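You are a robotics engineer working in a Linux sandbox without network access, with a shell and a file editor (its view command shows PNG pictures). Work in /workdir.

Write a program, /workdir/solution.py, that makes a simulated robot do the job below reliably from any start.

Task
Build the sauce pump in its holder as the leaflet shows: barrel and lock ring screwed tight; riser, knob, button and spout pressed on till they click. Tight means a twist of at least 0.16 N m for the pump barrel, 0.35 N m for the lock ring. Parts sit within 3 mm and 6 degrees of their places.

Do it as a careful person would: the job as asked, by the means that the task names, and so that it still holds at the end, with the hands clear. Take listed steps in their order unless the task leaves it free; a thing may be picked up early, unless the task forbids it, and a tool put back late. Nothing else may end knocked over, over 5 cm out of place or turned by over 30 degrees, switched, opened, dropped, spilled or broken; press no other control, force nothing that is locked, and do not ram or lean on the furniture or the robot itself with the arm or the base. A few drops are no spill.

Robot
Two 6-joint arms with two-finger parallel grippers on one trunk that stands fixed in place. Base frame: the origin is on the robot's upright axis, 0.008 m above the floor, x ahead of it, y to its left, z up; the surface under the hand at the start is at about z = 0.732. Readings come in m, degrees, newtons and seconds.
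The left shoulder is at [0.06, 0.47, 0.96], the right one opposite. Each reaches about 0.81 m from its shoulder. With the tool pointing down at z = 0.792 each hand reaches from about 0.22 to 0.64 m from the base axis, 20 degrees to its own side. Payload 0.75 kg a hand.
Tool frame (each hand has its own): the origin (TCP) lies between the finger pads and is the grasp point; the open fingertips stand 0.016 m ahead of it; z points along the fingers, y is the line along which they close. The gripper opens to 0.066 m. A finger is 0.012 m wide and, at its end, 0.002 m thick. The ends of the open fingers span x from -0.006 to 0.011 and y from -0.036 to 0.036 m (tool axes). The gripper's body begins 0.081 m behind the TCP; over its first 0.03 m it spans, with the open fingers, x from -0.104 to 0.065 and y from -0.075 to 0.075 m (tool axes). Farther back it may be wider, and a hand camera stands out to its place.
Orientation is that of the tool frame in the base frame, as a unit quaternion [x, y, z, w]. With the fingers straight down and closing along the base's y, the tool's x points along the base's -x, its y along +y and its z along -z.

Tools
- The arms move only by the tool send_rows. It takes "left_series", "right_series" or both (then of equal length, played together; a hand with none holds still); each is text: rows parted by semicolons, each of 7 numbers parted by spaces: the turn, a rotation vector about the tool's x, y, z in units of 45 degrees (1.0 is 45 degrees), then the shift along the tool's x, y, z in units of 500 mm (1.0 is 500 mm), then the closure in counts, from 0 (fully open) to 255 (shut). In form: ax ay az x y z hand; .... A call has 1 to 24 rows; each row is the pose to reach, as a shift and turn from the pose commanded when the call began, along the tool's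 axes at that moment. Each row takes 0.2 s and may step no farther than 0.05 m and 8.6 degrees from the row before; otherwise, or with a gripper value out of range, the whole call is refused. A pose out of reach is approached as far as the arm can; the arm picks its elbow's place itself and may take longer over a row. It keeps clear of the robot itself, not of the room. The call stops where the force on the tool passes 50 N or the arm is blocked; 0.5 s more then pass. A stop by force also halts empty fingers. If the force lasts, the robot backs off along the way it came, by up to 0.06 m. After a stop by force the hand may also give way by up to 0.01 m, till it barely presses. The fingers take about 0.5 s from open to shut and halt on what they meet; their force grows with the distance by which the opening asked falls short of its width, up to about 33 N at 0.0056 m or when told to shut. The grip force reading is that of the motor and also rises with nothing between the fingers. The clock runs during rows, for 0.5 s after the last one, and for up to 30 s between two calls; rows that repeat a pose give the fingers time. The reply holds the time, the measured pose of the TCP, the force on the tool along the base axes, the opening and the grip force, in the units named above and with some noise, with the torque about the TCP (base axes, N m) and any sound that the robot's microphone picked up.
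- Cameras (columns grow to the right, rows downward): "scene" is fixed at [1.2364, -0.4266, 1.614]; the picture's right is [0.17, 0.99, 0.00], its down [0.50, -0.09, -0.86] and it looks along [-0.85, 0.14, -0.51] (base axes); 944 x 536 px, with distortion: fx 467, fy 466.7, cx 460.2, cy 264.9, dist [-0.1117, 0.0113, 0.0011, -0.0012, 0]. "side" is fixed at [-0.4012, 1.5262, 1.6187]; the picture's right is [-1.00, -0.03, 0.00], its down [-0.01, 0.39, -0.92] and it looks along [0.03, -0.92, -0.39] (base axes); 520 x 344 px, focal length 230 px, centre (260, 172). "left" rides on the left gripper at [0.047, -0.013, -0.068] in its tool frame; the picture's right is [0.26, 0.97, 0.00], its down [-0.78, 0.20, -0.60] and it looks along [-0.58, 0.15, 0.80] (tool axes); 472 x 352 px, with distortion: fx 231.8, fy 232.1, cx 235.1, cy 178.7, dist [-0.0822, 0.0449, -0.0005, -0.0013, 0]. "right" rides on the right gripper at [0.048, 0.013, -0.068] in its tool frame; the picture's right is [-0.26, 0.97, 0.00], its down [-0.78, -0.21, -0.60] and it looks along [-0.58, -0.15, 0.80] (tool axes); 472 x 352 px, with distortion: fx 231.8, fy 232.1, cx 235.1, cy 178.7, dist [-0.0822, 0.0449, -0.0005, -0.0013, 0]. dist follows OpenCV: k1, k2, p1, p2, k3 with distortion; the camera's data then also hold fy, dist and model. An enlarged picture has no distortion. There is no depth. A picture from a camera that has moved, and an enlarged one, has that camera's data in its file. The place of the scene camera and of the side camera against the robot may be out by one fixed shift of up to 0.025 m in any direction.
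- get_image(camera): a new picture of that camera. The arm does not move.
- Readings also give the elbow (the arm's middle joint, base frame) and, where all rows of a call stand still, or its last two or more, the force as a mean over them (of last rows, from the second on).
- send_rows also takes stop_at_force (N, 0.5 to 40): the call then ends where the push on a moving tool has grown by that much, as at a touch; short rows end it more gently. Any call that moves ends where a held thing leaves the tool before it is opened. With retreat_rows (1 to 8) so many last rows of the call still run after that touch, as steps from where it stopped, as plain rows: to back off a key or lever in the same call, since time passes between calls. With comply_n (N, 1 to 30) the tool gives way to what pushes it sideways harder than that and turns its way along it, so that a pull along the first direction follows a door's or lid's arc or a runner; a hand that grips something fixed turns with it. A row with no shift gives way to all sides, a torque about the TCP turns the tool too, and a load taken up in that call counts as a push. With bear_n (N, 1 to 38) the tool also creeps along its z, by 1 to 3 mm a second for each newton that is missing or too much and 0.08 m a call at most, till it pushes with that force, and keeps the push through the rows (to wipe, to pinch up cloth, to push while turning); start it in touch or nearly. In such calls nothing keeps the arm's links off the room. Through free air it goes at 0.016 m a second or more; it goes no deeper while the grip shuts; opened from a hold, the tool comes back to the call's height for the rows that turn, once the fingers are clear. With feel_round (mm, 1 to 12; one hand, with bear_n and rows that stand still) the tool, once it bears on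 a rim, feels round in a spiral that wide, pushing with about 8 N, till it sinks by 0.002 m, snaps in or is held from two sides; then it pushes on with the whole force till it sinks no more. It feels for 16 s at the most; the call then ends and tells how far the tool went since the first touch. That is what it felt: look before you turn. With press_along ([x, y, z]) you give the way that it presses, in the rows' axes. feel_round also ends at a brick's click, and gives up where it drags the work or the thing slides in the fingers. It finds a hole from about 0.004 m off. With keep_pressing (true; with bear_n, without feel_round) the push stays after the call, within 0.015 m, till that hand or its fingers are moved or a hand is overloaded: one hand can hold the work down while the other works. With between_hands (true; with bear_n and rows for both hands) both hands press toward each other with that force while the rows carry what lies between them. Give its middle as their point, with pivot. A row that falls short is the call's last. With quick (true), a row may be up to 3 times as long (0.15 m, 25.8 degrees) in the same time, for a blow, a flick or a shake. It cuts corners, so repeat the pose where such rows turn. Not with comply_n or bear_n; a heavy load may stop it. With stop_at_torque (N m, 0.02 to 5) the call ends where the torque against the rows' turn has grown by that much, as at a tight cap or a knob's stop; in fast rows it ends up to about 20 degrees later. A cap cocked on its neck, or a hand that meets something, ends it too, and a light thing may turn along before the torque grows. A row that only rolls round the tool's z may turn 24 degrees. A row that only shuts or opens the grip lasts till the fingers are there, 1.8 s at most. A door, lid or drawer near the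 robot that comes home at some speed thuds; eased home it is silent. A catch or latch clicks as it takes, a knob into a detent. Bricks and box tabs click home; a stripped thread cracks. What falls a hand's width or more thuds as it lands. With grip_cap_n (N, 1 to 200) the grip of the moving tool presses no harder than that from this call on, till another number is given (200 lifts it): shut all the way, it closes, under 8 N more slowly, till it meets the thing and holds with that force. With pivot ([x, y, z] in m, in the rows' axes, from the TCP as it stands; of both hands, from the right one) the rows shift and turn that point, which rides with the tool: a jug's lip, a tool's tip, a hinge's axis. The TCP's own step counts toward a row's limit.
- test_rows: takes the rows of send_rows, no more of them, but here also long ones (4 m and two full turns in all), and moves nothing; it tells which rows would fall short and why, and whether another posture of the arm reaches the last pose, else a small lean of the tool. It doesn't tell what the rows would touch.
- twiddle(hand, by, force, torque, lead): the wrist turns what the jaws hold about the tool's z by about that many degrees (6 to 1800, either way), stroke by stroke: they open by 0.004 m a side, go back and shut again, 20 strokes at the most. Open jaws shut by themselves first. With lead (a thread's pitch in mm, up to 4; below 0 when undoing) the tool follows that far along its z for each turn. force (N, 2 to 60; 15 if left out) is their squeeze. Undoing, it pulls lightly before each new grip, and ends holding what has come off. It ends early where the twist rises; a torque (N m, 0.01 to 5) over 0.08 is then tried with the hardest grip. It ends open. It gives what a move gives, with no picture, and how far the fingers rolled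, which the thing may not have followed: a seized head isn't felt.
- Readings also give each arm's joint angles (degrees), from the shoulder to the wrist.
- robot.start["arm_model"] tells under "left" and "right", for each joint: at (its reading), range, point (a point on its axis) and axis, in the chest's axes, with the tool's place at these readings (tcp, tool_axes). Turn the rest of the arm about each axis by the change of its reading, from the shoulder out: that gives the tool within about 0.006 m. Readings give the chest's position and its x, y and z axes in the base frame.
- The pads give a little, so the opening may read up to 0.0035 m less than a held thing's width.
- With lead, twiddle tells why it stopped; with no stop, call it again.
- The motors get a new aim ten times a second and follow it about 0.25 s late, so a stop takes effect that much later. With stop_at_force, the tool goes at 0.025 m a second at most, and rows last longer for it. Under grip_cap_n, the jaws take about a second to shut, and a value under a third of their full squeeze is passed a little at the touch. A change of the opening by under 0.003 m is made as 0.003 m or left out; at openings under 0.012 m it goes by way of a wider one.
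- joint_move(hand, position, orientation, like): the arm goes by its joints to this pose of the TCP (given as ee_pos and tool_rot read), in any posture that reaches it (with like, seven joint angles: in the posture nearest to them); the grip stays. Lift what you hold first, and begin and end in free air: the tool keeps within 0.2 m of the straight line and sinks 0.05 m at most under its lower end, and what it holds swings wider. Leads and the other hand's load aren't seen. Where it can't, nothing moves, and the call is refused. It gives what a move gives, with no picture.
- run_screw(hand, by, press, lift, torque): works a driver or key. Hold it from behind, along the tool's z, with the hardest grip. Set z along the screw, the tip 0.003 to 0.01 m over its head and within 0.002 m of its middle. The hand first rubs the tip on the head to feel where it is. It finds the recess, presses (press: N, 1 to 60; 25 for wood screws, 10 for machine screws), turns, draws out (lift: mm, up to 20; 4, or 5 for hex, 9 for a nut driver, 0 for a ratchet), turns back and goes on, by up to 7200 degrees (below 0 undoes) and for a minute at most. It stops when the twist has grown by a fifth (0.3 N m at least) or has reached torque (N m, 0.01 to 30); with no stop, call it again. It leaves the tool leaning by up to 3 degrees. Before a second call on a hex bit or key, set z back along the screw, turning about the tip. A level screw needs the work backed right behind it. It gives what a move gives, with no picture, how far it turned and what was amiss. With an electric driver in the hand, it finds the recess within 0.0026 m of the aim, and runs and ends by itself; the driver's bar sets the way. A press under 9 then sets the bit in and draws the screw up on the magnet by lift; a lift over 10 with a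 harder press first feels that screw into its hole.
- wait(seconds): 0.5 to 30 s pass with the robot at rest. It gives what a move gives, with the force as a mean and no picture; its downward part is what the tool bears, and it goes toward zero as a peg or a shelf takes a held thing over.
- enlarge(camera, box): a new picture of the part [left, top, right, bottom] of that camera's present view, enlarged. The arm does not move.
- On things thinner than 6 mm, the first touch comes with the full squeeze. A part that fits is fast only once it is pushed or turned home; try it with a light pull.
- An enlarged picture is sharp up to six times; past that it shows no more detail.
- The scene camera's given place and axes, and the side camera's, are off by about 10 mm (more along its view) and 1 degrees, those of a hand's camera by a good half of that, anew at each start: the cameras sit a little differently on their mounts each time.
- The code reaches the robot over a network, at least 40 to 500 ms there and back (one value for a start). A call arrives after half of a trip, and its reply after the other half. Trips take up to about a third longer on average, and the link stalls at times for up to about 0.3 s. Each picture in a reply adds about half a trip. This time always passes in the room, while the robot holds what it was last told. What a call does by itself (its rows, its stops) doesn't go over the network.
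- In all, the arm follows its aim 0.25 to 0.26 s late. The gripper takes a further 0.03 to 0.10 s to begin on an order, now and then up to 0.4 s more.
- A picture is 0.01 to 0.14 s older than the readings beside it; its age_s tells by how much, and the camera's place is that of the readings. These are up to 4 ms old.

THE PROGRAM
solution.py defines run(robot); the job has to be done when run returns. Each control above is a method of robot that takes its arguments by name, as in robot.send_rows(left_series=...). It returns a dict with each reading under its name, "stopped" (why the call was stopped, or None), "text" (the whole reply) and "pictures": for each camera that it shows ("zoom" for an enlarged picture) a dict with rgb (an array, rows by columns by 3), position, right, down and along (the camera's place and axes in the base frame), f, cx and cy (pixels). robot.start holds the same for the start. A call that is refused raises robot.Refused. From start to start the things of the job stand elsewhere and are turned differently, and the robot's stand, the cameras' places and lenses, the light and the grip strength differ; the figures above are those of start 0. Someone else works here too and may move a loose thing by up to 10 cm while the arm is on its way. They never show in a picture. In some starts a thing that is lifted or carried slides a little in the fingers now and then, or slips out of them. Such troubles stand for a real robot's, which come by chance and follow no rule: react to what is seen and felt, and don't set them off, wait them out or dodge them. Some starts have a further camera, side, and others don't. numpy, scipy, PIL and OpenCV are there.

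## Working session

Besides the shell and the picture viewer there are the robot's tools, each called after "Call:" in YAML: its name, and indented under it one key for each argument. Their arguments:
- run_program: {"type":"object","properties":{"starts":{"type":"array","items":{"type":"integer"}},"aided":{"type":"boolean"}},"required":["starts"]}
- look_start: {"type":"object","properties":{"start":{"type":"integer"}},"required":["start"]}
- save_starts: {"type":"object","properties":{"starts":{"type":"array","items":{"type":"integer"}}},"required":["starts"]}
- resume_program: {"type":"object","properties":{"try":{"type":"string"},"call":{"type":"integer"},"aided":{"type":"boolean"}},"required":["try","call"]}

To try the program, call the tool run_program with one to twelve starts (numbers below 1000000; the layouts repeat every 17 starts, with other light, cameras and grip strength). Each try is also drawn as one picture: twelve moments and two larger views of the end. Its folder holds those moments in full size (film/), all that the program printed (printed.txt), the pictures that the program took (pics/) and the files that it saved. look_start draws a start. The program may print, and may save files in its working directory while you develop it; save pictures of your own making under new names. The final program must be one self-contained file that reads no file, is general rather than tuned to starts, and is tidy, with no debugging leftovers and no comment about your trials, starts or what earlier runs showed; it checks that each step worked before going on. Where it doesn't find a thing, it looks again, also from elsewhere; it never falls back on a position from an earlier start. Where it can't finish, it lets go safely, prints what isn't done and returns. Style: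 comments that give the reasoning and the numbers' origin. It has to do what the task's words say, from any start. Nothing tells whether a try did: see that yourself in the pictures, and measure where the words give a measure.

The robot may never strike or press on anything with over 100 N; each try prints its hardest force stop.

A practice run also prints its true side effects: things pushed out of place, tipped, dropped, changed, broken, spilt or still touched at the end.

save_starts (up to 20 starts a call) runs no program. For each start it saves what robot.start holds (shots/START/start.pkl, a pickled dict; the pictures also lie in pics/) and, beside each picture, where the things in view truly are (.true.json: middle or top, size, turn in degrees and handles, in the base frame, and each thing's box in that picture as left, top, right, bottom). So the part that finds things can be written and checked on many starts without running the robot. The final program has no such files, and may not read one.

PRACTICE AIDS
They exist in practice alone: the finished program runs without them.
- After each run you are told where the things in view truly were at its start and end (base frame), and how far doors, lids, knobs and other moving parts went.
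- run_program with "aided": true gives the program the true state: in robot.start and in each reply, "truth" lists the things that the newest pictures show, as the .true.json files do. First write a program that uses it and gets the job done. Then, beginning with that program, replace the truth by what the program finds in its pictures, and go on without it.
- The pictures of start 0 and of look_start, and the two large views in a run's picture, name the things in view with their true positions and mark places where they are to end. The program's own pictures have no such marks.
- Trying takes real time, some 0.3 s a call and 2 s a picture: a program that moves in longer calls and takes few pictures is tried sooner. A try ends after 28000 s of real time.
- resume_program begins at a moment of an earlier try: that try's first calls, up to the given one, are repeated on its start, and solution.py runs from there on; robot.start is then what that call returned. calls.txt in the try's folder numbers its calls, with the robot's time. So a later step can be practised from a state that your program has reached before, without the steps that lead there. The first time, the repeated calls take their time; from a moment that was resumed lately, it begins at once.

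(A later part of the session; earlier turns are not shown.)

```bash
cd /workdir; cat src/f_parts.py src/g_gripper.py src/h_fit.py
```

```text
# ---------------------------------------------------------------- the parts
# Measured in close-ups. Each part's frame is at its foot, z up as it sits in the pump. The pump's own frame is the
# holder's: on the table under the barrel, x toward the riser.

SPAN = 66  # from the barrel's axis to the riser's
EGG = ((0, 0, 10), (SPAN, 0, 0))


def bore(radius, top, *floors, x=0):
    """A round cavity, open above; floors are (radius, height) from the deepest up."""
    steps = [corner for (r, z), (_, above) in zip(floors, floors[1:]) for corner in ((r, z), (r, above))]
    return Swept([(0, floors[0][1]), *steps, floors[-1], (radius, top), (radius, top + 2), (0, top + 2)], at=(x, 0, 0))


class Kind:
    """A kind of thing. symmetry is "none", "round", "reversible" (round, with like ends) or "ball"."""

    def __init__(self, name, colour, symmetry, shape, usual=(0,), count=1):
        self.name, self.colour, self.symmetry, self.shape = name, colour, symmetry, shape
        self.usual, self.count = usual, count

    def apart(self, a, b):
        """How far the thing moves between two poses, leaving out turns that do not show."""
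        arm = self.shape.radius * (self.symmetry != "ball")
        marks = self.shape.middle + arm * np.array([[0, 0, 1], [0, 0, -1], [self.symmetry == "none", 0, 0]])
        return np.linalg.norm(apply(a, marks) - apply(b, marks), axis=1).max()

    def like(self, place, other=None):
        """The same pose, turned as near to another as its symmetry allows; by default so that its y lies level."""
        if self.symmetry == "none":
            return place
        axis = place[:3, 2]
        if other is None:
            axis = UP if self.symmetry == "ball" else -axis if self.symmetry == "reversible" and axis[2] < 0 else axis
            rotation = rot_z(bearing(axis)) @ rot_y(angle_between(axis, UP))
        elif self.symmetry == "ball":
            rotation = other[:3, :3]
        else:
            rotation = Rotation.align_vectors(axis, other[:3, 2])[0].as_matrix() @ other[:3, :3]
        return pose(rotation, apply(place, self.shape.middle) - rotation @ self.shape.middle)

    def usual_rests(self):
        return [rest for rest in self.rests if any(abs(angle_between(rest[:3, 2], UP) - tilt) < 6 for tilt in self.usual)]

    @cached_property
    def rests(self):
        """Its poses on a level top, middle over the origin: upright, and where else its centre of mass lies low."""
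        chance, points = np.random.default_rng(0), self.shape.points
        cloud = chance.uniform(points.min(0), points.max(0), (20000, 3))
        centre = cloud[self.shape.depth(cloud) < 0].mean(0)
        if self.symmetry == "none":
            ups = unit(np.vstack([np.unique(-ConvexHull(points).equations[:, :3].round(2), axis=0),
                                  chance.normal(size=(1500, 3))]))
        else:
            last = {"round": 180, "reversible": 90, "ball": 0}[self.symmetry]
            ups = np.array([[np.sin(a), 0, np.cos(a)] for a in np.radians(range(last + 1))])
        heights = ups @ centre - (ups @ points.T).min(1)
        steady = np.where(ups @ ups.T > np.cos(np.radians(14)), heights, 1).argmin(1) == np.arange(len(ups))
        rests = []
        for up in [UP, *ups[steady & (heights < 2.5 * heights.min()) & (ups[:, 2] < 0.95)]]:
            rotation = Rotation.align_vectors(UP, up)[0].as_matrix()
            rests.append(pose(rotation, -np.r_[(rotation @ self.shape.middle)[:2], (points @ up).min()]))
        return rests


HOLDER = Kind("holder", "black", "none", Shape(
    Swept([(0, 0), (0.01, 0), (0.01, 5), (0, 5)], rectangle(177, 118.5), at=(27.7, 0, 0)),
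    Swept([(18.8, 5), (29.3, 5), (29.3, 18), (18.8, 18)], EGG),
    *[Swept([(0, 5), (4, 5), (4, 7.5), (0, 7.5)], at=(x, y, 0)) for x in (-53.5, 109) for y in (-51, 51)]))
BOARD = Kind("drying board", "blue", "none", Shape(
    Swept([(0, 0), (0.01, 0), (0.01, 8), (0, 8)], rectangle(208, 88)),
    *[Swept([(0, 8), (7.7, 8), (7.7, 22), (0, 22)], at=(x, 0, 0)) for x in (-75, -15)],
    *[Swept([(5.2, 8), (8.6, 8), (8.6, 13), (5.2, 13)], at=(75, y, 0)) for y in (-22, 22)]))
LEAFLET = Kind("leaflet", "white", "none", Shape(
    Swept([(0, -4), (0.01, -4), (0.01, 0), (0, 0)], rectangle(297, 420), at=(69, 0, 134), rotation=rot_y(-62))))
DISH = Kind("dish", "white", "none", Shape(
    Swept([(0, 0), (4, 0), (8, 14), (5, 14), (2, 3), (0, 3)], rectangle(214, 84))), count=2)
BLOCK = Kind("valve block", "white", "none", Shape(
    Swept([(0, 0), (17.9, 0), (17.9, 34), (0, 34)], EGG),
    cavities=[bore(22.8, 34, (8.7, 12), (22.8, 18.3)), bore(12.8, 34, (8.5, 4), (12.8, 17.3), x=SPAN)]))
BALL = Kind("valve ball", "steel", "ball", Shape(Wire([(0, 0, 8)], 8)), count=2)
BARREL = Kind("pump barrel", "steel", "round", Shape(Swept(
    [(17.8, 0), (21.5, 0), (21.5, 9.1), (21.5, 76), (26.7, 76), (26.7, 85.5), (21.3, 85.5), (21.3, 101), (17.8, 101)]
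)), usual=(90,))
RISER = Kind("riser pipe", "steel", "round", Shape(Swept(
    [(8.7, 0), (11.9, 0), (11.9, 79.2), (15.8, 79.2), (15.8, 85), (11.9, 85), (11.9, 92), (8.9, 92), (8.9, 108),
     (7.7, 109), (5.9, 109), (5.9, 82), (8.7, 82)])), usual=(90,))
SPRING = Kind("return spring", "steel", "reversible", Shape(Swept([(14.2, 0), (17, 0), (17, 43), (14.2, 43)])))
PISTON = Kind("piston", "white", "round", Shape(Swept(
    [(0, 0), (13, 0), (13, 2.5), (17.4, 2.5), (17.4, 7.5), (17.4, 10.4), (17.4, 16), (4.5, 16), (4.5, 95), (3.2, 95),
     (3.2, 105), (2.2, 106), (0, 106)])))
GUIDE = Kind("rod guide", "yellow", "round", Shape(Swept(
    [(5.1, 0), (17, 0), (17, 10.3), (20.9, 10.3), (20.9, 13.8), (11, 13.8), (11, 23.6), (10.6, 24), (5.9, 24),
     (5.1, 23.2)])))
LID = Kind("pump lid", "steel", "none", Shape(
    Swept([(0, 0), (74.8, 0), (74.8, 14), (71.9, 14), (71.9, 2), (0, 2)], at=(22, 0, 0)),
    cavities=[bore(22.8, 2, (22.8, -2)), bore(13, 2, (13, -2), x=SPAN)]))
LOCK_RING = Kind("lock ring", "black", "round", Shape(Swept(
    [(22, 0), (28.2, 0), (28.2, 18.8), (27.2, 19), (27.2, 22), (13, 22), (12.2, 21.2), (12.2, 18), (22, 18)])))
RING = Kind("portion ring", "green", "reversible", Shape(Swept(
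    [(5, 0.8), (5.9, 0), (12, 0.3), (12, 8.7), (5.9, 9), (5, 8.2)])), count=2)
KNOB = Kind("pump knob", "black", "round", Shape(Swept(
    [(0, 10), (3.5, 10), (3.5, 0), (10.8, 0), (10.8, 11.2), (21, 15), (21, 17.7), (21, 22.6), (20.5, 23), (14.2, 23),
     (13.4, 22.2), (13.4, 18), (0, 18)])))
BUTTON = Kind("colour button", "red", "round", Shape(Swept(
    [(0, 0), (12.3, 0), (12.9, 0.8), (12.9, 12.4), (10.4, 15), (0, 15)])))
SPOUT = Kind("spout", "steel", "none", Shape(
    Swept([(0, 17), (9.3, 17), (9.3, 0), (13.5, 0), (13.5, 18.8), (13.5, 29.2), (9.2, 33.6), (0, 33.6)]),
    Wire([(13, 0, 25.8), (42, 0, 26.2), (46.2, 0, 24.8), (48.7, 0, 20.8)], 4.5),
    Swept([(0, 0), (4.5, 0), (4.5, 7), (0, 7)], at=(51.9, 0, 14), rotation=rot_y(-25))), usual=(90, 180))
PARTS = (BLOCK, BALL, BARREL, RISER, SPRING, PISTON, GUIDE, LID, LOCK_RING, RING, KNOB, BUTTON, SPOUT)
CARRIERS = (HOLDER, BOARD, LID, RING)  # other things may lie on these


# ---------------------------------------------------------------- the gripper
# Measured in pictures that one hand took of the other. Sections are (z, x from, x to, y from, y to) in tool axes.

def lofted(*sections):
    return Hull([(x, y, z) for z, *spans in sections for x in spans[:2] for y in spans[2:]])


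FINGER_SECTIONS = ((16, -2.3, 8.3, 0, 2), (-35, -24, 21, 3.5, 22), (-50, -30, 29, 5, 25), (-75, -28, 20, 5, 25))
FINGERS = {side: Shape(lofted(*[(z, x0, x1, side * y0, side * y1) for z, x0, x1, y0, y1 in FINGER_SECTIONS]))
           for side in (1, -1)}
HAND_BODY = Shape(lofted((-75, -42, 28, -75, 75), (-110, -42, 28, -75, 75)),
                  lofted((-70, 28, 66, -25, 25), (-96, 28, 66, -25, 25)),
                  lofted((-93, -108, -100, -23, 23), (-115, -120, -42, -23, 23), (-141, -85, -42, -23, 23)),
                  lofted((-110, -45, 30, -35, 35), (-230, -40, 40, -35, 35)))


def fingers_at(tool, gap):
    return [(shape, tool @ pose(position=[0, side * gap / 2, 0])) for side, shape in FINGERS.items()]


# ---------------------------------------------------------------- fitting shapes to pictures

def edge_field(rgb, blur=0.7):
    """Per pixel the colour gradient as a vector of doubled angle, so that both senses of an edge count alike."""
    # The root evens out the contrast on black and on white parts.
    shades = cv2.GaussianBlur(np.sqrt(rgb.astype(np.float32) + 4), (0, 0), blur)
    gx, gy = (cv2.Sobel(shades, cv2.CV_32F, dx, 1 - dx, scale=1 / 8) for dx in (1, 0))
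    field = np.dstack([(gx * gx - gy * gy).sum(-1), (2 * gx * gy).sum(-1)])
    return field / np.sqrt(np.hypot(field[..., :1], field[..., 1:]) + 1e-9)


def sample(image, pixels):
    """Values of an image at an array of rows by columns by 2 pixels."""
    return cv2.remap(image, pixels.astype(np.float32), None, cv2.INTER_LINEAR)


class Sighting:
    """The lines of a shape that one view should show, and how their pixels move when the shape moves."""

    def __init__(self, view, shape, place, moves, hiders):
        self.view = view
        eye = apply(inverse(place), view.eye)
        self.pixel = length(eye - shape.middle) / view.focal[0]
        points, tangents = shape.lines(eye, max(shape.radius / 25, 2.5 * self.pixel))
        keep = np.nonzero(view.contains(view.project(apply(place, points)), 4))[0]
        for other, its_place in [(shape, place), *view.hiders, *hiders]:
            back = inverse(its_place)
            keep = keep[~other.hides(apply(back @ place, points[keep]), apply(back, view.eye))]
        self.points, self.tangents = points[keep], tangents[keep]
        self.follow(place, moves)

    def follow(self, place, moves):
        view, points = self.view, apply(place, self.points)
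        self.pixels = view.project(points)
        ahead = unit(view.project(points + 0.1 * MM * self.tangents @ place[:3, :3].T) - self.pixels)
        self.across = np.c_[-ahead[:, 1], ahead[:, 0]]
        self.doubled = np.c_[self.across[:, 0] ** 2 - self.across[:, 1] ** 2, 2 * self.across.prod(1)]
        self.slopes = np.stack([view.project(apply(move, points)) - self.pixels for move in moves], -1) * 100

    def support(self, changes, blur):
        """For each change of pose, how well the lines then lie on edges, give or take blur (metres)."""
        field = self.view.edges
        strength = np.hypot(field[..., :1], field[..., 1:])
        field = cv2.GaussianBlur(field / (strength + 0.3), (0, 0), max(blur / self.pixel, 0.5))
        every = slice(None, None, len(self.points) // 150 + 1)
        pixels = self.pixels[every] + np.einsum("pak,ck->cpa", self.slopes[every], changes)
        return (sample(field, pixels) * self.doubled[every]).sum(-1).mean(-1)

    def edges_near(self, reach):
        """Edges met across each line within reach (pixels): their offsets and how sure each is (0 to 1)."""
        offsets = np.arange(-reach - 3, reach + 3.1, 0.75)
        field = sample(self.view.edges, self.pixels[:, None] + offsets[:, None] * self.across[:, None])
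        along = (field * self.doubled[:, None]).sum(-1)
        strength = np.maximum(along - 1.2 * np.sqrt(np.maximum((field ** 2).sum(-1) - along ** 2, 0)), 0)
        before, here, after = strength[:, :-2], strength[:, 1:-1], strength[:, 2:]
        # Sharpening leaves weak echoes beside each strong edge.
        strongest = cv2.dilate(here, np.ones((1, 9)))
        sure = (here > before) * (here >= after) * here ** 2 / (here ** 2 + 0.15 * strongest ** 2 + 0.012)
        shift = 0.375 * (after - before) / np.maximum(2 * here - before - after, 1e-6)
        return offsets[1:-1] + np.clip(shift, -0.4, 0.4), sure


def fit(shape, place, views, spread, frame=None, hiders=(), search=True):
    """The pose near place that best lays the shape's lines on the views' edges, and the share of lines met.

    spread says how far off place may be along (mm) and about (degrees) the axes of frame.
    """
    frame = pose(position=apply(place, shape.middle)) if frame is None else frame
    spread = np.r_[np.array(spread[:3]) * MM, np.radians(spread[3:])]

    def moved(change):
        return frame @ pose(rot(change[3:] * spread[3:]), change[:3] * spread[:3]) @ inverse(frame)

    def look(change):
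        seen = [Sighting(view, shape, moved(change) @ place, moves, hiders) for view in views]
        return [sighting for sighting in seen if len(sighting.points) >= 8]

    moves, change = [moved(0.01 * step) for step in np.eye(6)], np.zeros(6)
    sightings = look(change)
    if not sightings:
        return place, 0.0
    width = max(spread[:3].max(), spread[3:].max() * shape.radius)
    if search:
        # Random poses, drawn ever closer round the best ones so far.
        chance, best = np.random.default_rng(0), np.zeros((1, 6))
        for scale in (1, 0.4, 0.16):
            changes = best[chance.integers(len(best), size=1200)] + scale * chance.normal(size=(1200, 6))
            support = sum(sighting.support(changes, 0.2 * scale * width) for sighting in sightings)
            best = changes[np.argsort(-support * np.exp(-0.01 * (changes ** 2).sum(1)))[:8]]
        change, width = best[0], 0.25 * width
        sightings = look(change) or sightings
    # The cameras' places are known to a millimetre only, so each view but the last may shift by about that much.
    state = np.r_[change, np.zeros(2 * len(sightings))]
    for tolerance in (width, width / 2, width / 4, 0, 0, 0, 0):
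        information, pull, met = np.eye(len(state)), -state, []
        for k, sighting in enumerate(sightings):
            own, play = np.r_[:6, 6 + 2 * k, 7 + 2 * k], (sighting is not sightings[-1]) * 0.7 * MM / sighting.pixel
            sighting.follow(moved(state[:6]) @ place, moves)
            sighting.pixels += play * state[own[6:]]
            # The shapes are measured to about 0.2 mm.
            sigma = max(max(tolerance, 0.25 * MM) / sighting.pixel, 0.9)
            offsets, sure = sighting.edges_near(3 * sigma)
            chances = sure * np.exp(-0.5 * (offsets / sigma) ** 2)
            total = chances.sum(1)
            slopes = np.c_[np.einsum("pak,pa->pk", sighting.slopes, sighting.across), play * sighting.across]
            # Neighbouring points err alike, so a view counts as 40 measurements at the most.
            weight = min(1, 40 / len(total)) / sigma ** 2 / (total + 0.15)
            information[np.ix_(own, own)] += slopes.T @ (slopes * (weight * total)[:, None])
            pull[own] += slopes.T @ (weight * (chances * offsets).sum(1))
            met.append(chances.max(1))
        state = state + 1.2 * np.linalg.solve(information, pull)
    return moved(state[:6]) @ place, float(np.concatenate(met).mean())
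```

```bash
cd /workdir; cat src/j_bench.py src/k_search.py src/l_plan.py
```

```text
# ---------------------------------------------------------------- moving about and looking

SAFE = 20 * MM  # kept from all things on the way; the arm cuts corners by up to 15 mm
FLOOR = 40 * MM  # a further height kept on the way: together they clear a lying barrel that someone has moved


class Thing:
    def __init__(self, kind, place):
        self.kind, self.shape, self.place, self.views = kind, kind.shape, kind.like(place), []

    @property
    def middle(self):
        return apply(self.place, self.shape.middle)

    @property
    def skin(self):
        return apply(self.place, self.shape.skin)


def strain(q):
    """A cost for postures near the joints' limits, where the arm is least exact and has no room to correct."""
    _, _, elbow, forearm, wrist, roll = np.moveaxis(np.abs(np.degrees(q)), -1, 0)
    excess = [(50 - elbow) / 18, (forearm - 60) / 35, (35 - wrist) / 15, (wrist - 103) / 14, (roll - 150) / 18]
    return (np.maximum(excess, 0) ** 2).sum(0)


def hand_clearance(points, gap):
    """Least distances of the fingers and of the gripper's body from points in tool axes."""
    folded = np.stack([points[..., 0], np.abs(points[..., 1]) - gap / 2, points[..., 2]], -1)
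    return FINGERS[1].depth(folded).min(-1, initial=1), HAND_BODY.depth(points).min(-1, initial=1)


def hand_corners(gap):
    return np.vstack([apply(place, shape.points) for shape, place in fingers_at(np.eye(4), gap)])


class Bench:
    """The arms and what is known to lie on the table. One arm works at a time while the other is parked."""

    def __init__(self, robot):
        self.arms = [Arm(robot, "left"), Arm(robot, "right")]
        self.table, self.neutral, self.things, self.working = 0.738, None, [], None
        self.held, self.grip, self.width = None, None, None

    def obstacles(self, *but):
        return np.vstack([np.zeros((0, 3))] + [thing.skin for thing in self.things if thing not in (self.held, *but)])

    def hiders(self, *but):
        return [(thing.shape, thing.place) for thing in self.things if thing not in but]

    def clearance(self, arm, q, points, floor=FLOOR):
        """The least distance of an arm and its load from these points and from the level floor above the table."""
        tool, joints, _ = arm.chain(q)
        local = apply(inverse(tool), points)
        local = local[np.linalg.norm(local + [0, 0, 0.06], axis=1) < 0.26]
        corners = np.vstack([hand_corners(arm.gap), HAND_BODY.points])
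        forearm = joints[3] - joints[2]
        high = points[points[:, 2] > joints[3, 2] - 0.1] - joints[2]
        high -= np.outer(np.clip(high @ forearm / FOREARM ** 2, 0, 1), forearm)
        gaps = [*hand_clearance(local, arm.gap), np.linalg.norm(high, axis=1).min(initial=1) - 45 * MM]
        if self.held and arm is self.working:
            shape = self.held.shape
            corners = np.vstack([corners, apply(self.grip, shape.skin)])
            local = apply(inverse(self.grip), local)
            gaps.append(shape.depth(local[np.linalg.norm(local - shape.middle, axis=1) < shape.radius + SAFE]).min(initial=1))
        return min(*gaps, (corners @ tool[2, :3]).min() + tool[2, 3] - self.table - floor)

    def raised(self, arm, q, height):
        """The same posture with the tool at least this high, drawn toward the shoulder if the reach needs it."""
        tool = arm.forward(q)
        if tool[2, 3] >= self.table + height:
            return q
        inward = unit((arm.shoulder - tool[:3, 3]) * [1, 1, 0])
        choices, fine = arm.solve([shifted(tool, (self.table + height - tool[2, 3]) * UP + pull * inward)
                                   for pull in np.arange(0, 0.1, 0.01)])
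        fine &= np.abs(choices - q).max(1) < 1.5
        return choices[fine.argmax()] if fine.any() else q - [0, (self.table + height - tool[2, 3]) / 0.5, 0, 0, 0, 0]

    def travel(self, arm, goal):
        """Go to a posture by the lowest way that is free."""
        if self.working not in (None, arm):
            self.travel(self.working, PARKED)
        self.working, points = arm, self.obstacles()
        ends = [(self.clearance(arm, q, points) - 3 * MM, arm.forward(q)[:3, 3]) for q in (arm.q, goal)]
        for height in (0, 0.08, 0.11, 0.14, 0.18, 0.22, 0.27, 0.33, 0.4):
            corners = [arm.q, self.raised(arm, arm.q, height), self.raised(arm, goal, height), goal]
            path = np.vstack([arm.arc(a, b, 0.03) for a, b in zip(corners, corners[1:])])
            # Near its ends the way may be as tight as they are.
            if all(self.clearance(arm, q, points) >= min(SAFE, *[room + 0.25 * length(arm.forward(q)[:3, 3] - end)
                                                                 for room, end in ends]) for q in path):
                break
        else:
            raise Trouble("there is no free way for the arm")
        if arm.follow(path):
            raise Trouble("the arm met something on its way")

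    def viewpoint(self, arms, thing, slant):
        """An arm and a posture from which a thing shows at about this slant, from a side not seen yet."""
        middle, points, choices = thing.middle, self.obstacles(), []
        back = max(2.6 * thing.shape.radius - 0.1, 0)
        # Where the thing is to stand in tool axes: ahead of the fingers, or on the side that the camera faces.
        stances = np.array([(0.005, 0, 0.1), (0.005, 0, 0.15), (-0.05, 0, 0.08), (-0.1, 0, 0.06), (-0.08, 0, 0.15)])
        stances += back * unit(stances - [0.047, 0, -0.068])
        for arm in arms:
            outward = bearing(middle - arm.shoulder)
            turns = [tool_pose((0, 0, 0), outward + side, lean, roll - side) for roll in range(-150, 151, 30)
                     for side, lean in ((0, 0), (0, 20), (0, 40), (0, 55), (60, 30), (-60, 30), (180, 20))]
            tools = np.array([shifted(turn, middle - turn[:3, :3] @ stance) for turn in turns for stance in stances])
            q, fine = arm.solve(tools)
            sights = (tools @ arm.mount)[:, :3, 3] - middle
            cost = (strain(q) + np.abs(q - arm.q).max(1) / 3 + 1.5 * (arm is not self.working)
                    + 15 * np.linalg.norm(sights, axis=1) + np.abs(np.degrees(np.arccos(unit(sights)[:, 2])) - slant) / 10)
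            for view in thing.views[-3:]:
                cost += 5 * np.exp(7 * (unit(sights) @ unit(view.eye - middle) - 1))
            choices += [(cost[k], arm, q[k], middle + sights[k]) for k in np.nonzero(fine)[0]]
        best, marks = (np.inf, None, None), thing.skin[::len(thing.skin) // 20 + 1]
        for cost, arm, q, eye in sorted(choices, key=lambda choice: choice[0]):
            if cost >= best[0]:
                break
            if self.clearance(arm, q, points) > SAFE:
                hidden = [shape.hides(apply(inverse(place), marks), apply(inverse(place), eye))
                          for shape, place in self.hiders(thing)]
                best = min(best, (cost + 6 * np.any(hidden, axis=0).mean(), arm, q), key=lambda choice: choice[0])
        if best[1] is None:
            raise Trouble(f"no camera gets a view of the {thing.kind.name}")
        return best[1:]

    def snap(self, arm, thing, margin=8 * MM):
        """A close-up of a thing from where the arm stands."""
        around = margin * np.vstack([np.eye(3), -np.eye(3)])
        thing.views.append(arm.close_up((thing.skin[::5, None] + around).reshape(-1, 3)))

    def look(self, thing, slant, margin=8 * MM):
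        arm, q = self.viewpoint([self.working] if self.held else self.arms, thing, slant)
        self.travel(arm, q)
        self.snap(arm, thing, margin)

    def measure(self, thing, spread, count=2):
        """Fit a thing to its newest close-ups. Returns the share of its lines that were met."""
        place, share = fit(thing.shape, thing.place, thing.views[-count:], spread, hiders=self.hiders(thing))
        thing.place = thing.kind.like(place, thing.place)
        return share


# ---------------------------------------------------------------- taking stock

TABLE_AREA = (0.18, -0.75), (0.86, 0.72)  # all that the arms reach
# Close-ups meet 40 to 75 % of a thing's lines where it is, and a quarter at the most where it is not.
FOUND = 0.3


def sunk(bench, kind, place, *but):
    """How deep a thing would be in the table or in the things known."""
    points = apply(place, kind.shape.skin[::3])
    depths = [shape.depth(apply(inverse(its_place), points)).min() for shape, its_place in bench.hiders(*but)
              if length(apply(its_place, shape.middle) - points.mean(0)) < shape.radius + kind.shape.radius]
    return -min([points[:, 2].min() - bench.table, *depths])


def suspects(bench, kind, chart, rests, carrier):
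    """Rated poses where a thing of this kind may lie, on a carrier or (with None) anywhere."""
    outline_of_carrier = carrier and cKDTree(carrier.skin[:, :2])

    def allowed(points):
        return outline_of_carrier.query(points[:, :2])[0] < 10 * MM if carrier else np.ones(len(points), bool)

    guesses = chart.guesses(kind, rests, allowed, bench.neutral, 8)
    if kind is BALL and not carrier:
        guesses = guesses[:4] + chart.sparkles(bench.neutral, allowed)
    rated = []
    for score, place in guesses:
        if score < 0.4 * guesses[0][0]:
            continue
        views = carrier and carrier.views or chart.best_views(apply(place, kind.shape.middle))
        # What lies on a carrier may lean on its rim.
        place, share = fit(kind.shape, place, views, (4, 4, 4, 6, 6, 6) if carrier else (4, 4, 2, 2, 2, 6),
                           hiders=[(carrier.shape, carrier.place)] if carrier else [])
        rated.append(((share + 0.5 * score) * ramp(sunk(bench, kind, place), 12 * MM, 5 * MM), place))
    return rated


def examine(bench, kind, places):
    """Take two close-ups where these poses lie, and return the thing if one of them proves true."""
    thing = Thing(kind, places[0])
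    try:
        for slant in (15, 40):
            bench.look(thing, slant, 15 * MM)
    except Trouble:
        return None
    if kind.symmetry != "ball" and abs(thing.place[2, 2]) < 0.7:
        # A lying thing is easily taken end for end, and may have rolled.
        places += [turned(thing.place, rot_z(180), thing.middle)]
        places += [places[0] @ pose(rot_z(roll)) for roll in (-14, 14, 28, -28) if kind.symmetry == "none"]
    hiders = bench.hiders()
    fits = [fit(kind.shape, place, thing.views, (5, 5, 3, 4, 4, 6), hiders=hiders) for place in places]
    thing.place = kind.like(max(fits, key=lambda entry: entry[1])[0])
    share = bench.measure(thing, (1.5, 1.5, 1.5, 2, 2, 2))
    log("examined", kind.name, thing.middle.round(3), round(share, 2), round(sunk(bench, kind, thing.place) / MM, 1))
    return thing if share > FOUND and sunk(bench, kind, thing.place) < 4.5 * MM else None


def hunt(bench, kind, chart, rests):
    """A thing of this kind that the chart shows besides those known, or None."""
    rated = suspects(bench, kind, chart, rests, None)
    rating, place = max(rated, key=lambda entry: entry[0], default=(0, None))
    if kind in (LEAFLET, DISH):
        return Thing(kind, place) if rating > 0.35 else None
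    if rating > 0.7 and kind not in (HOLDER, BOARD):
        return Thing(kind, place)
    for carrier in bench.things:
        if carrier.kind in CARRIERS and kind not in (HOLDER, BOARD) and rating < 0.45:
            rated += suspects(bench, kind, chart, rests, carrier)
    places = [place for rating, place in sorted(rated, key=lambda entry: -entry[0]) if rating > 0.15]
    for _ in range(6):
        if not places:
            break
        site = [length(apply(place, kind.shape.middle) - apply(places[0], kind.shape.middle)) < 0.6 * kind.shape.radius + 4 * MM
                for place in places]
        thing = examine(bench, kind, [place for place, here in zip(places, site) if here][:5])
        if thing:
            return thing
        places = [place for place, here in zip(places, site) if not here]
    return None


def sweep(bench):
    """Pictures of the whole table."""
    views = []
    for arm in bench.arms:
        for q in SURVEY:
            bench.travel(arm, q)
            views.append(arm.picture())
    return views


def take_stock(bench):
    """Calibrate, then find the things; the plainest first, so that they no longer pass for the harder ones."""
    for arm in bench.arms:
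        arm.follow(arm.arc(arm.q, PARKED))
    views = sweep(bench)
    bench.table, miss = calibrate(bench.arms, views, bench.table)
    log("calibrated", round(bench.table, 4), round(miss / MM, 2))
    chart = Chart(views, bench.table, *TABLE_AREA)
    # The tall things come before any that need a close look, which brings the hand low.
    for kind in (LID, LEAFLET, PISTON, DISH, BLOCK, HOLDER, BOARD, GUIDE, BUTTON, RING, LOCK_RING, KNOB, SPRING,
                 BARREL, RISER, SPOUT, BALL):
        for _ in range(kind.count):
            thing = hunt(bench, kind, chart, kind.usual_rests())
            log("stock", kind.name, thing and thing.middle.round(3))
            if thing:
                bench.things.append(thing)
                chart.erase(kind, thing.place)
                if kind is LID:
                    bench.neutral = chart.cast_of(kind, thing.place)


def chart_around(bench, point):
    """A chart of the table within 16 cm of a point, from new pictures."""
    views = []
    for offset in ((0, 0), (0.07, 0.07), (0.07, -0.07), (-0.07, -0.07), (-0.07, 0.07)):
        spot = Thing(LID, pose(position=[*(point[:2] + offset), bench.table]))
        try:
            arm, q = bench.viewpoint(bench.arms, spot, 10)
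        except Trouble:
            continue
        bench.travel(arm, q)
        views.append(arm.picture())
    return Chart(views, bench.table, point[:2] - 0.16, point[:2] + 0.16)


def find_again(bench, kind, point=None):
    """Look for a thing that is missing, however it lies: round the point where it was last, then everywhere."""
    for everywhere in (False, True) if point is not None else (True,):
        chart = Chart(sweep(bench), bench.table, *TABLE_AREA) if everywhere else chart_around(bench, point)
        for other in bench.things:
            chart.erase(other.kind, other.place)
        for rests in (kind.usual_rests(), kind.rests):
            thing = hunt(bench, kind, chart, rests)
            if thing:
                bench.things.append(thing)
                return thing
    raise Trouble(f"the {kind.name} is nowhere to be seen")


# ---------------------------------------------------------------- planning holds
# A part may have to change hands, or to be stood up, on its way to the pump. It is then put down on a free spot of
# the table and taken anew. The cheapest chain of such holds is found by a search.

PAD_X, TIP_Z = 2.5 * MM, 16 * MM  # the middle of a pad's width, and the fingertips, in tool axes
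OPENING = 12 * MM  # how much wider than a part the fingers go round it
SPINS = range(0, 360, 15)


class Pinch:
    """Where the fingers take a part: a point between them, its width there and how far the tips reach beyond it."""

    def __init__(self, point, width, bite, cost=0.0, spins=SPINS):
        self.point, self.width, self.bite = np.array(point) * MM, width * MM, bite * MM
        self.cost, self.spins = cost, spins


PINCHES = {
    BLOCK: [Pinch((0, 0, 26), 55.8, 9, 0, (0, 180)), Pinch((0, 0, 17), 55.8, 9, 1, (0, 180))],
    BALL: [Pinch((0, 0, 8), 16, 6), Pinch((0, 0, 8), 16, 3.5, 1.5)],
    BARREL: [Pinch((0, 0, 81), 53.4, 10), Pinch((0, 0, 46), 43, 10, 0.3)],
    RISER: [Pinch((0, 0, 101), 17.8, 7.5), Pinch((0, 0, 52), 23.8, 8, 0.3)],
    SPRING: [Pinch((0, 0, 37), 34, 8), Pinch((0, 0, 22), 34, 8, 1)],
    PISTON: [Pinch((0, 0, 86), 9, 12), Pinch((0, 0, 45), 9, 5, 1)],
    GUIDE: [Pinch((0, 0, 20), 22, 5), Pinch((0, 0, 12), 41.8, 6, 1.5)],
    LID: [Pinch((22 + 73.3 * np.cos(a), 73.3 * np.sin(a), 10), 2.9, 6.5, 0, (np.degrees(a) + 90, np.degrees(a) - 90))
          for a in np.radians(SPINS)],
    LOCK_RING: [Pinch((0, 0, 11), 56.4, 6)],
    RING: [Pinch((0, 0, 6), 24, 4), Pinch((0, 0, 7.5), 24, 3, 0.7)],
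    KNOB: [Pinch((0, 0, 19), 42, 9)],
    BUTTON: [Pinch((0, 0, 10.5), 25.8, 4), Pinch((0, 0, 11.5), 25.8, 2.5, 0.7)],
    SPOUT: [Pinch((0, 0, 20), 27, 9, 0, (0, 180)), Pinch((0, 0, 9), 27, 6, 0.5)]}


@cache
def symmetries(kind):
    """Turns that leave a part as it is."""
    pitches = range(-60, 61, 10) if kind.symmetry == "ball" else [0]
    return np.array([turned(np.eye(4), rot_z(spin) @ rot_y(pitch), kind.shape.middle)
                     for spin in ([0] if kind.symmetry == "none" else SPINS) for pitch in pitches])


@cache
def grips(kind):
    """Poses of the tool in a part's frame, less those that symmetry gives, each with its width and cost."""
    found = []
    for pinch in PINCHES[kind]:
        for spin in pinch.spins if kind.symmetry == "none" else [0]:
            for pitch in [0] if kind.symmetry == "ball" else range(-180, 180, 10):
                tool = tool_pose(pinch.point, spin, pitch) @ pose(position=[-PAD_X, 0, pinch.bite - TIP_Z])
                points = apply(inverse(tool), kind.shape.skin)
                shut, body = hand_clearance(points, pinch.width)
                wide = hand_clearance(points, min(pinch.width + OPENING, FULL_GAP))[0]
                if shut > -0.6 * MM and wide > 0.5 * MM and body > 10 * MM:
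                    found.append((tool, pinch.width, pinch.cost))
    return [np.array(column) for column in zip(*found)]


class Stop:
    """A pose that a part can be left in. A part comes down to it from lift above."""

    def __init__(self, place, cost=0.0, lift=0.03):
        self.place, self.cost, self.lift = place, cost, lift


def holds_at(bench, kind, stop, tools, widths, arms):
    """The holds that the arms reach on a part there, as (cost, arm, number of the grip, pose of the tool)."""
    tools = stop.place @ symmetries(kind)[:, None] @ tools
    numbers = np.broadcast_to(np.arange(len(widths)), tools.shape[:2])
    lean, skew = np.degrees(np.arccos(-tools[..., 2, 2].clip(-1, 1))), np.degrees(np.arcsin(tools[..., 2, 1].clip(-1, 1)))
    tips = (tools[..., 2, :3] @ hand_corners(0).T).min(-1) - np.abs(tools[..., 2, 1]) * (widths + OPENING) / 2
    body = (tools[..., 2, :3] @ HAND_BODY.points.T).min(-1) - 12 * MM
    keep = (lean < 66) & (np.abs(skew) < 25) & (np.minimum(tips, body) + tools[..., 2, 3] > bench.table - 1 * MM)
    tools, numbers, cost = tools[keep], numbers[keep], (lean[keep] / 35) ** 2 + (skew[keep] / 12) ** 2
    lifted, drawn = tools.copy(), tools @ pose(position=[0, 0, -0.04])
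    lifted[:, 2, 3] += stop.lift
    found = []
    for arm in arms:
        q, fine = arm.solve(np.array([tools, lifted, drawn]))
        total = cost + strain(q).max(0)
        found += [(total[k], arm, numbers[k], tools[k]) for k in np.nonzero(fine.all(0))[0]]
    return found


def crowding(points, tool, width):
    """A cost for things near the open hand, there and on its way in and out; None if they are too near."""
    points = points[np.linalg.norm(points - tool[:3, 3] + 0.06 * tool[:3, 2], axis=1) < 0.2]
    poses = [tool, tool @ pose(position=[0, 0, -0.015]), tool @ pose(position=[0, 0, -0.04]), shifted(tool, 0.03 * UP)]
    fingers, body = hand_clearance(np.array([apply(inverse(each), points) for each in poses]), min(width + OPENING, FULL_GAP))
    room = min(fingers.min(), body.min() - 8 * MM)
    return None if room < 0.3 * MM else 2 * ramp(room, 8 * MM, 0) ** 2


def free_stops(bench, thing):
    """Poses on free spots of the table, well within reach and away from the holder."""
    spots = np.array([(x, y) for x in np.arange(0.27, 0.62, 0.015) for y in np.arange(-0.42, 0.43, 0.015)])
    room = cKDTree(bench.obstacles(thing)[:, :2]).query(spots)[0]
    # The table's front edge is at x = 0.24 at the most, and the pump's lid will overhang the holder.
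    holder = next(other for other in bench.things if other.kind is HOLDER)
    room = np.min([room, spots[:, 0] - 0.21, np.linalg.norm(spots - holder.middle[:2], axis=1) - 0.095], axis=0)
    stops = []
    for rest in thing.kind.rests:
        spare = room - np.linalg.norm(apply(rest, thing.shape.points)[:, :2], axis=1).max()
        merit = np.where(spare > 12 * MM, np.minimum(spare, 0.06) - 0.05 * np.abs(spots[:, 1]) - 0.1 * spots[:, 0], -1)
        turns = thing.kind.symmetry == "none" or abs(rest[2, 2]) < 0.99
        for _ in range(8):
            k = merit.argmax()
            if merit[k] == -1:
                break
            merit[np.linalg.norm(spots - spots[k], axis=1) < 0.07] = -1
            # Each further hold is a risk, and what lies on its side may roll.
            cost = 3 + 2 * ramp(spare[k], 0.05, 0) + 1.5 * (rest[2, 2] < 0.99)
            stops += [Stop(pose(rot_z(yaw), [*spots[k], bench.table]) @ rest, cost) for yaw in (range(0, 360, 30) if turns else [0])]
    return stops


def cheapest_chain(bench, thing, goals, stopovers):
    """Dijkstra's search from the part as it is to one of the goals. Returns the cost and the first hold.

    Nodes are stops, and pairs of an arm and a grip. Holds are tested for crowding only once they are the cheapest.
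    """
    kind, points = thing.kind, bench.obstacles(thing)
    tools, widths, costs = grips(kind)
    queue, order, links = [], count(), {}

    def offer(cost, node, first, test):
        heappush(queue, (cost, next(order), node, first, test))

    for stop in [*goals, *stopovers]:
        for cost, arm, number, tool in holds_at(bench, kind, stop, tools, widths, bench.arms):
            links.setdefault((arm, number), []).append((cost + stop.cost, stop, tool, widths[number]))
            links.setdefault(stop, []).append((cost + costs[number], (arm, number), tool, widths[number]))
    if bench.held:
        arm, width = bench.working, bench.width
        for stop in [*goals, *stopovers]:
            for cost, _, _, tool in holds_at(bench, kind, stop, inverse(bench.grip)[None], np.array([width]), [arm]):
                offer(cost + stop.cost, stop, (stop, arm, tool, width), (tool, width))
    else:
        for cost, arm, number, tool in holds_at(bench, kind, Stop(thing.place), tools, widths, bench.arms):
            offer(cost + costs[number], (arm, number), (None, arm, tool, widths[number]), (tool, widths[number]))
    done = set()
    while queue:
        cost, _, node, first, test = heappop(queue)
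        if node in done:
            continue
        if test:
            extra = crowding(points, *test)
            if extra is not None:
                offer(cost + extra, node, first, None)
        elif node in goals:
            return cost, first
        else:
            done.add(node)
            for more, onward, tool, width in links.get(node, ()):
                offer(cost + more, onward, first, (tool, width))
    return np.inf, None


def next_hold(bench, thing, goals):
    """What to do next to bring a part to one of the goals: (stop to put it, or None to take it; arm; tool; width)."""
    cost, first = cheapest_chain(bench, thing, goals, [])
    if cost > 4:
        cost, first = cheapest_chain(bench, thing, goals, free_stops(bench, thing))
    log("plan", thing.kind.name, round(cost, 1))
    if first is None:
        raise Trouble(f"the hands find no way to bring the {thing.kind.name} there")
    return first
```

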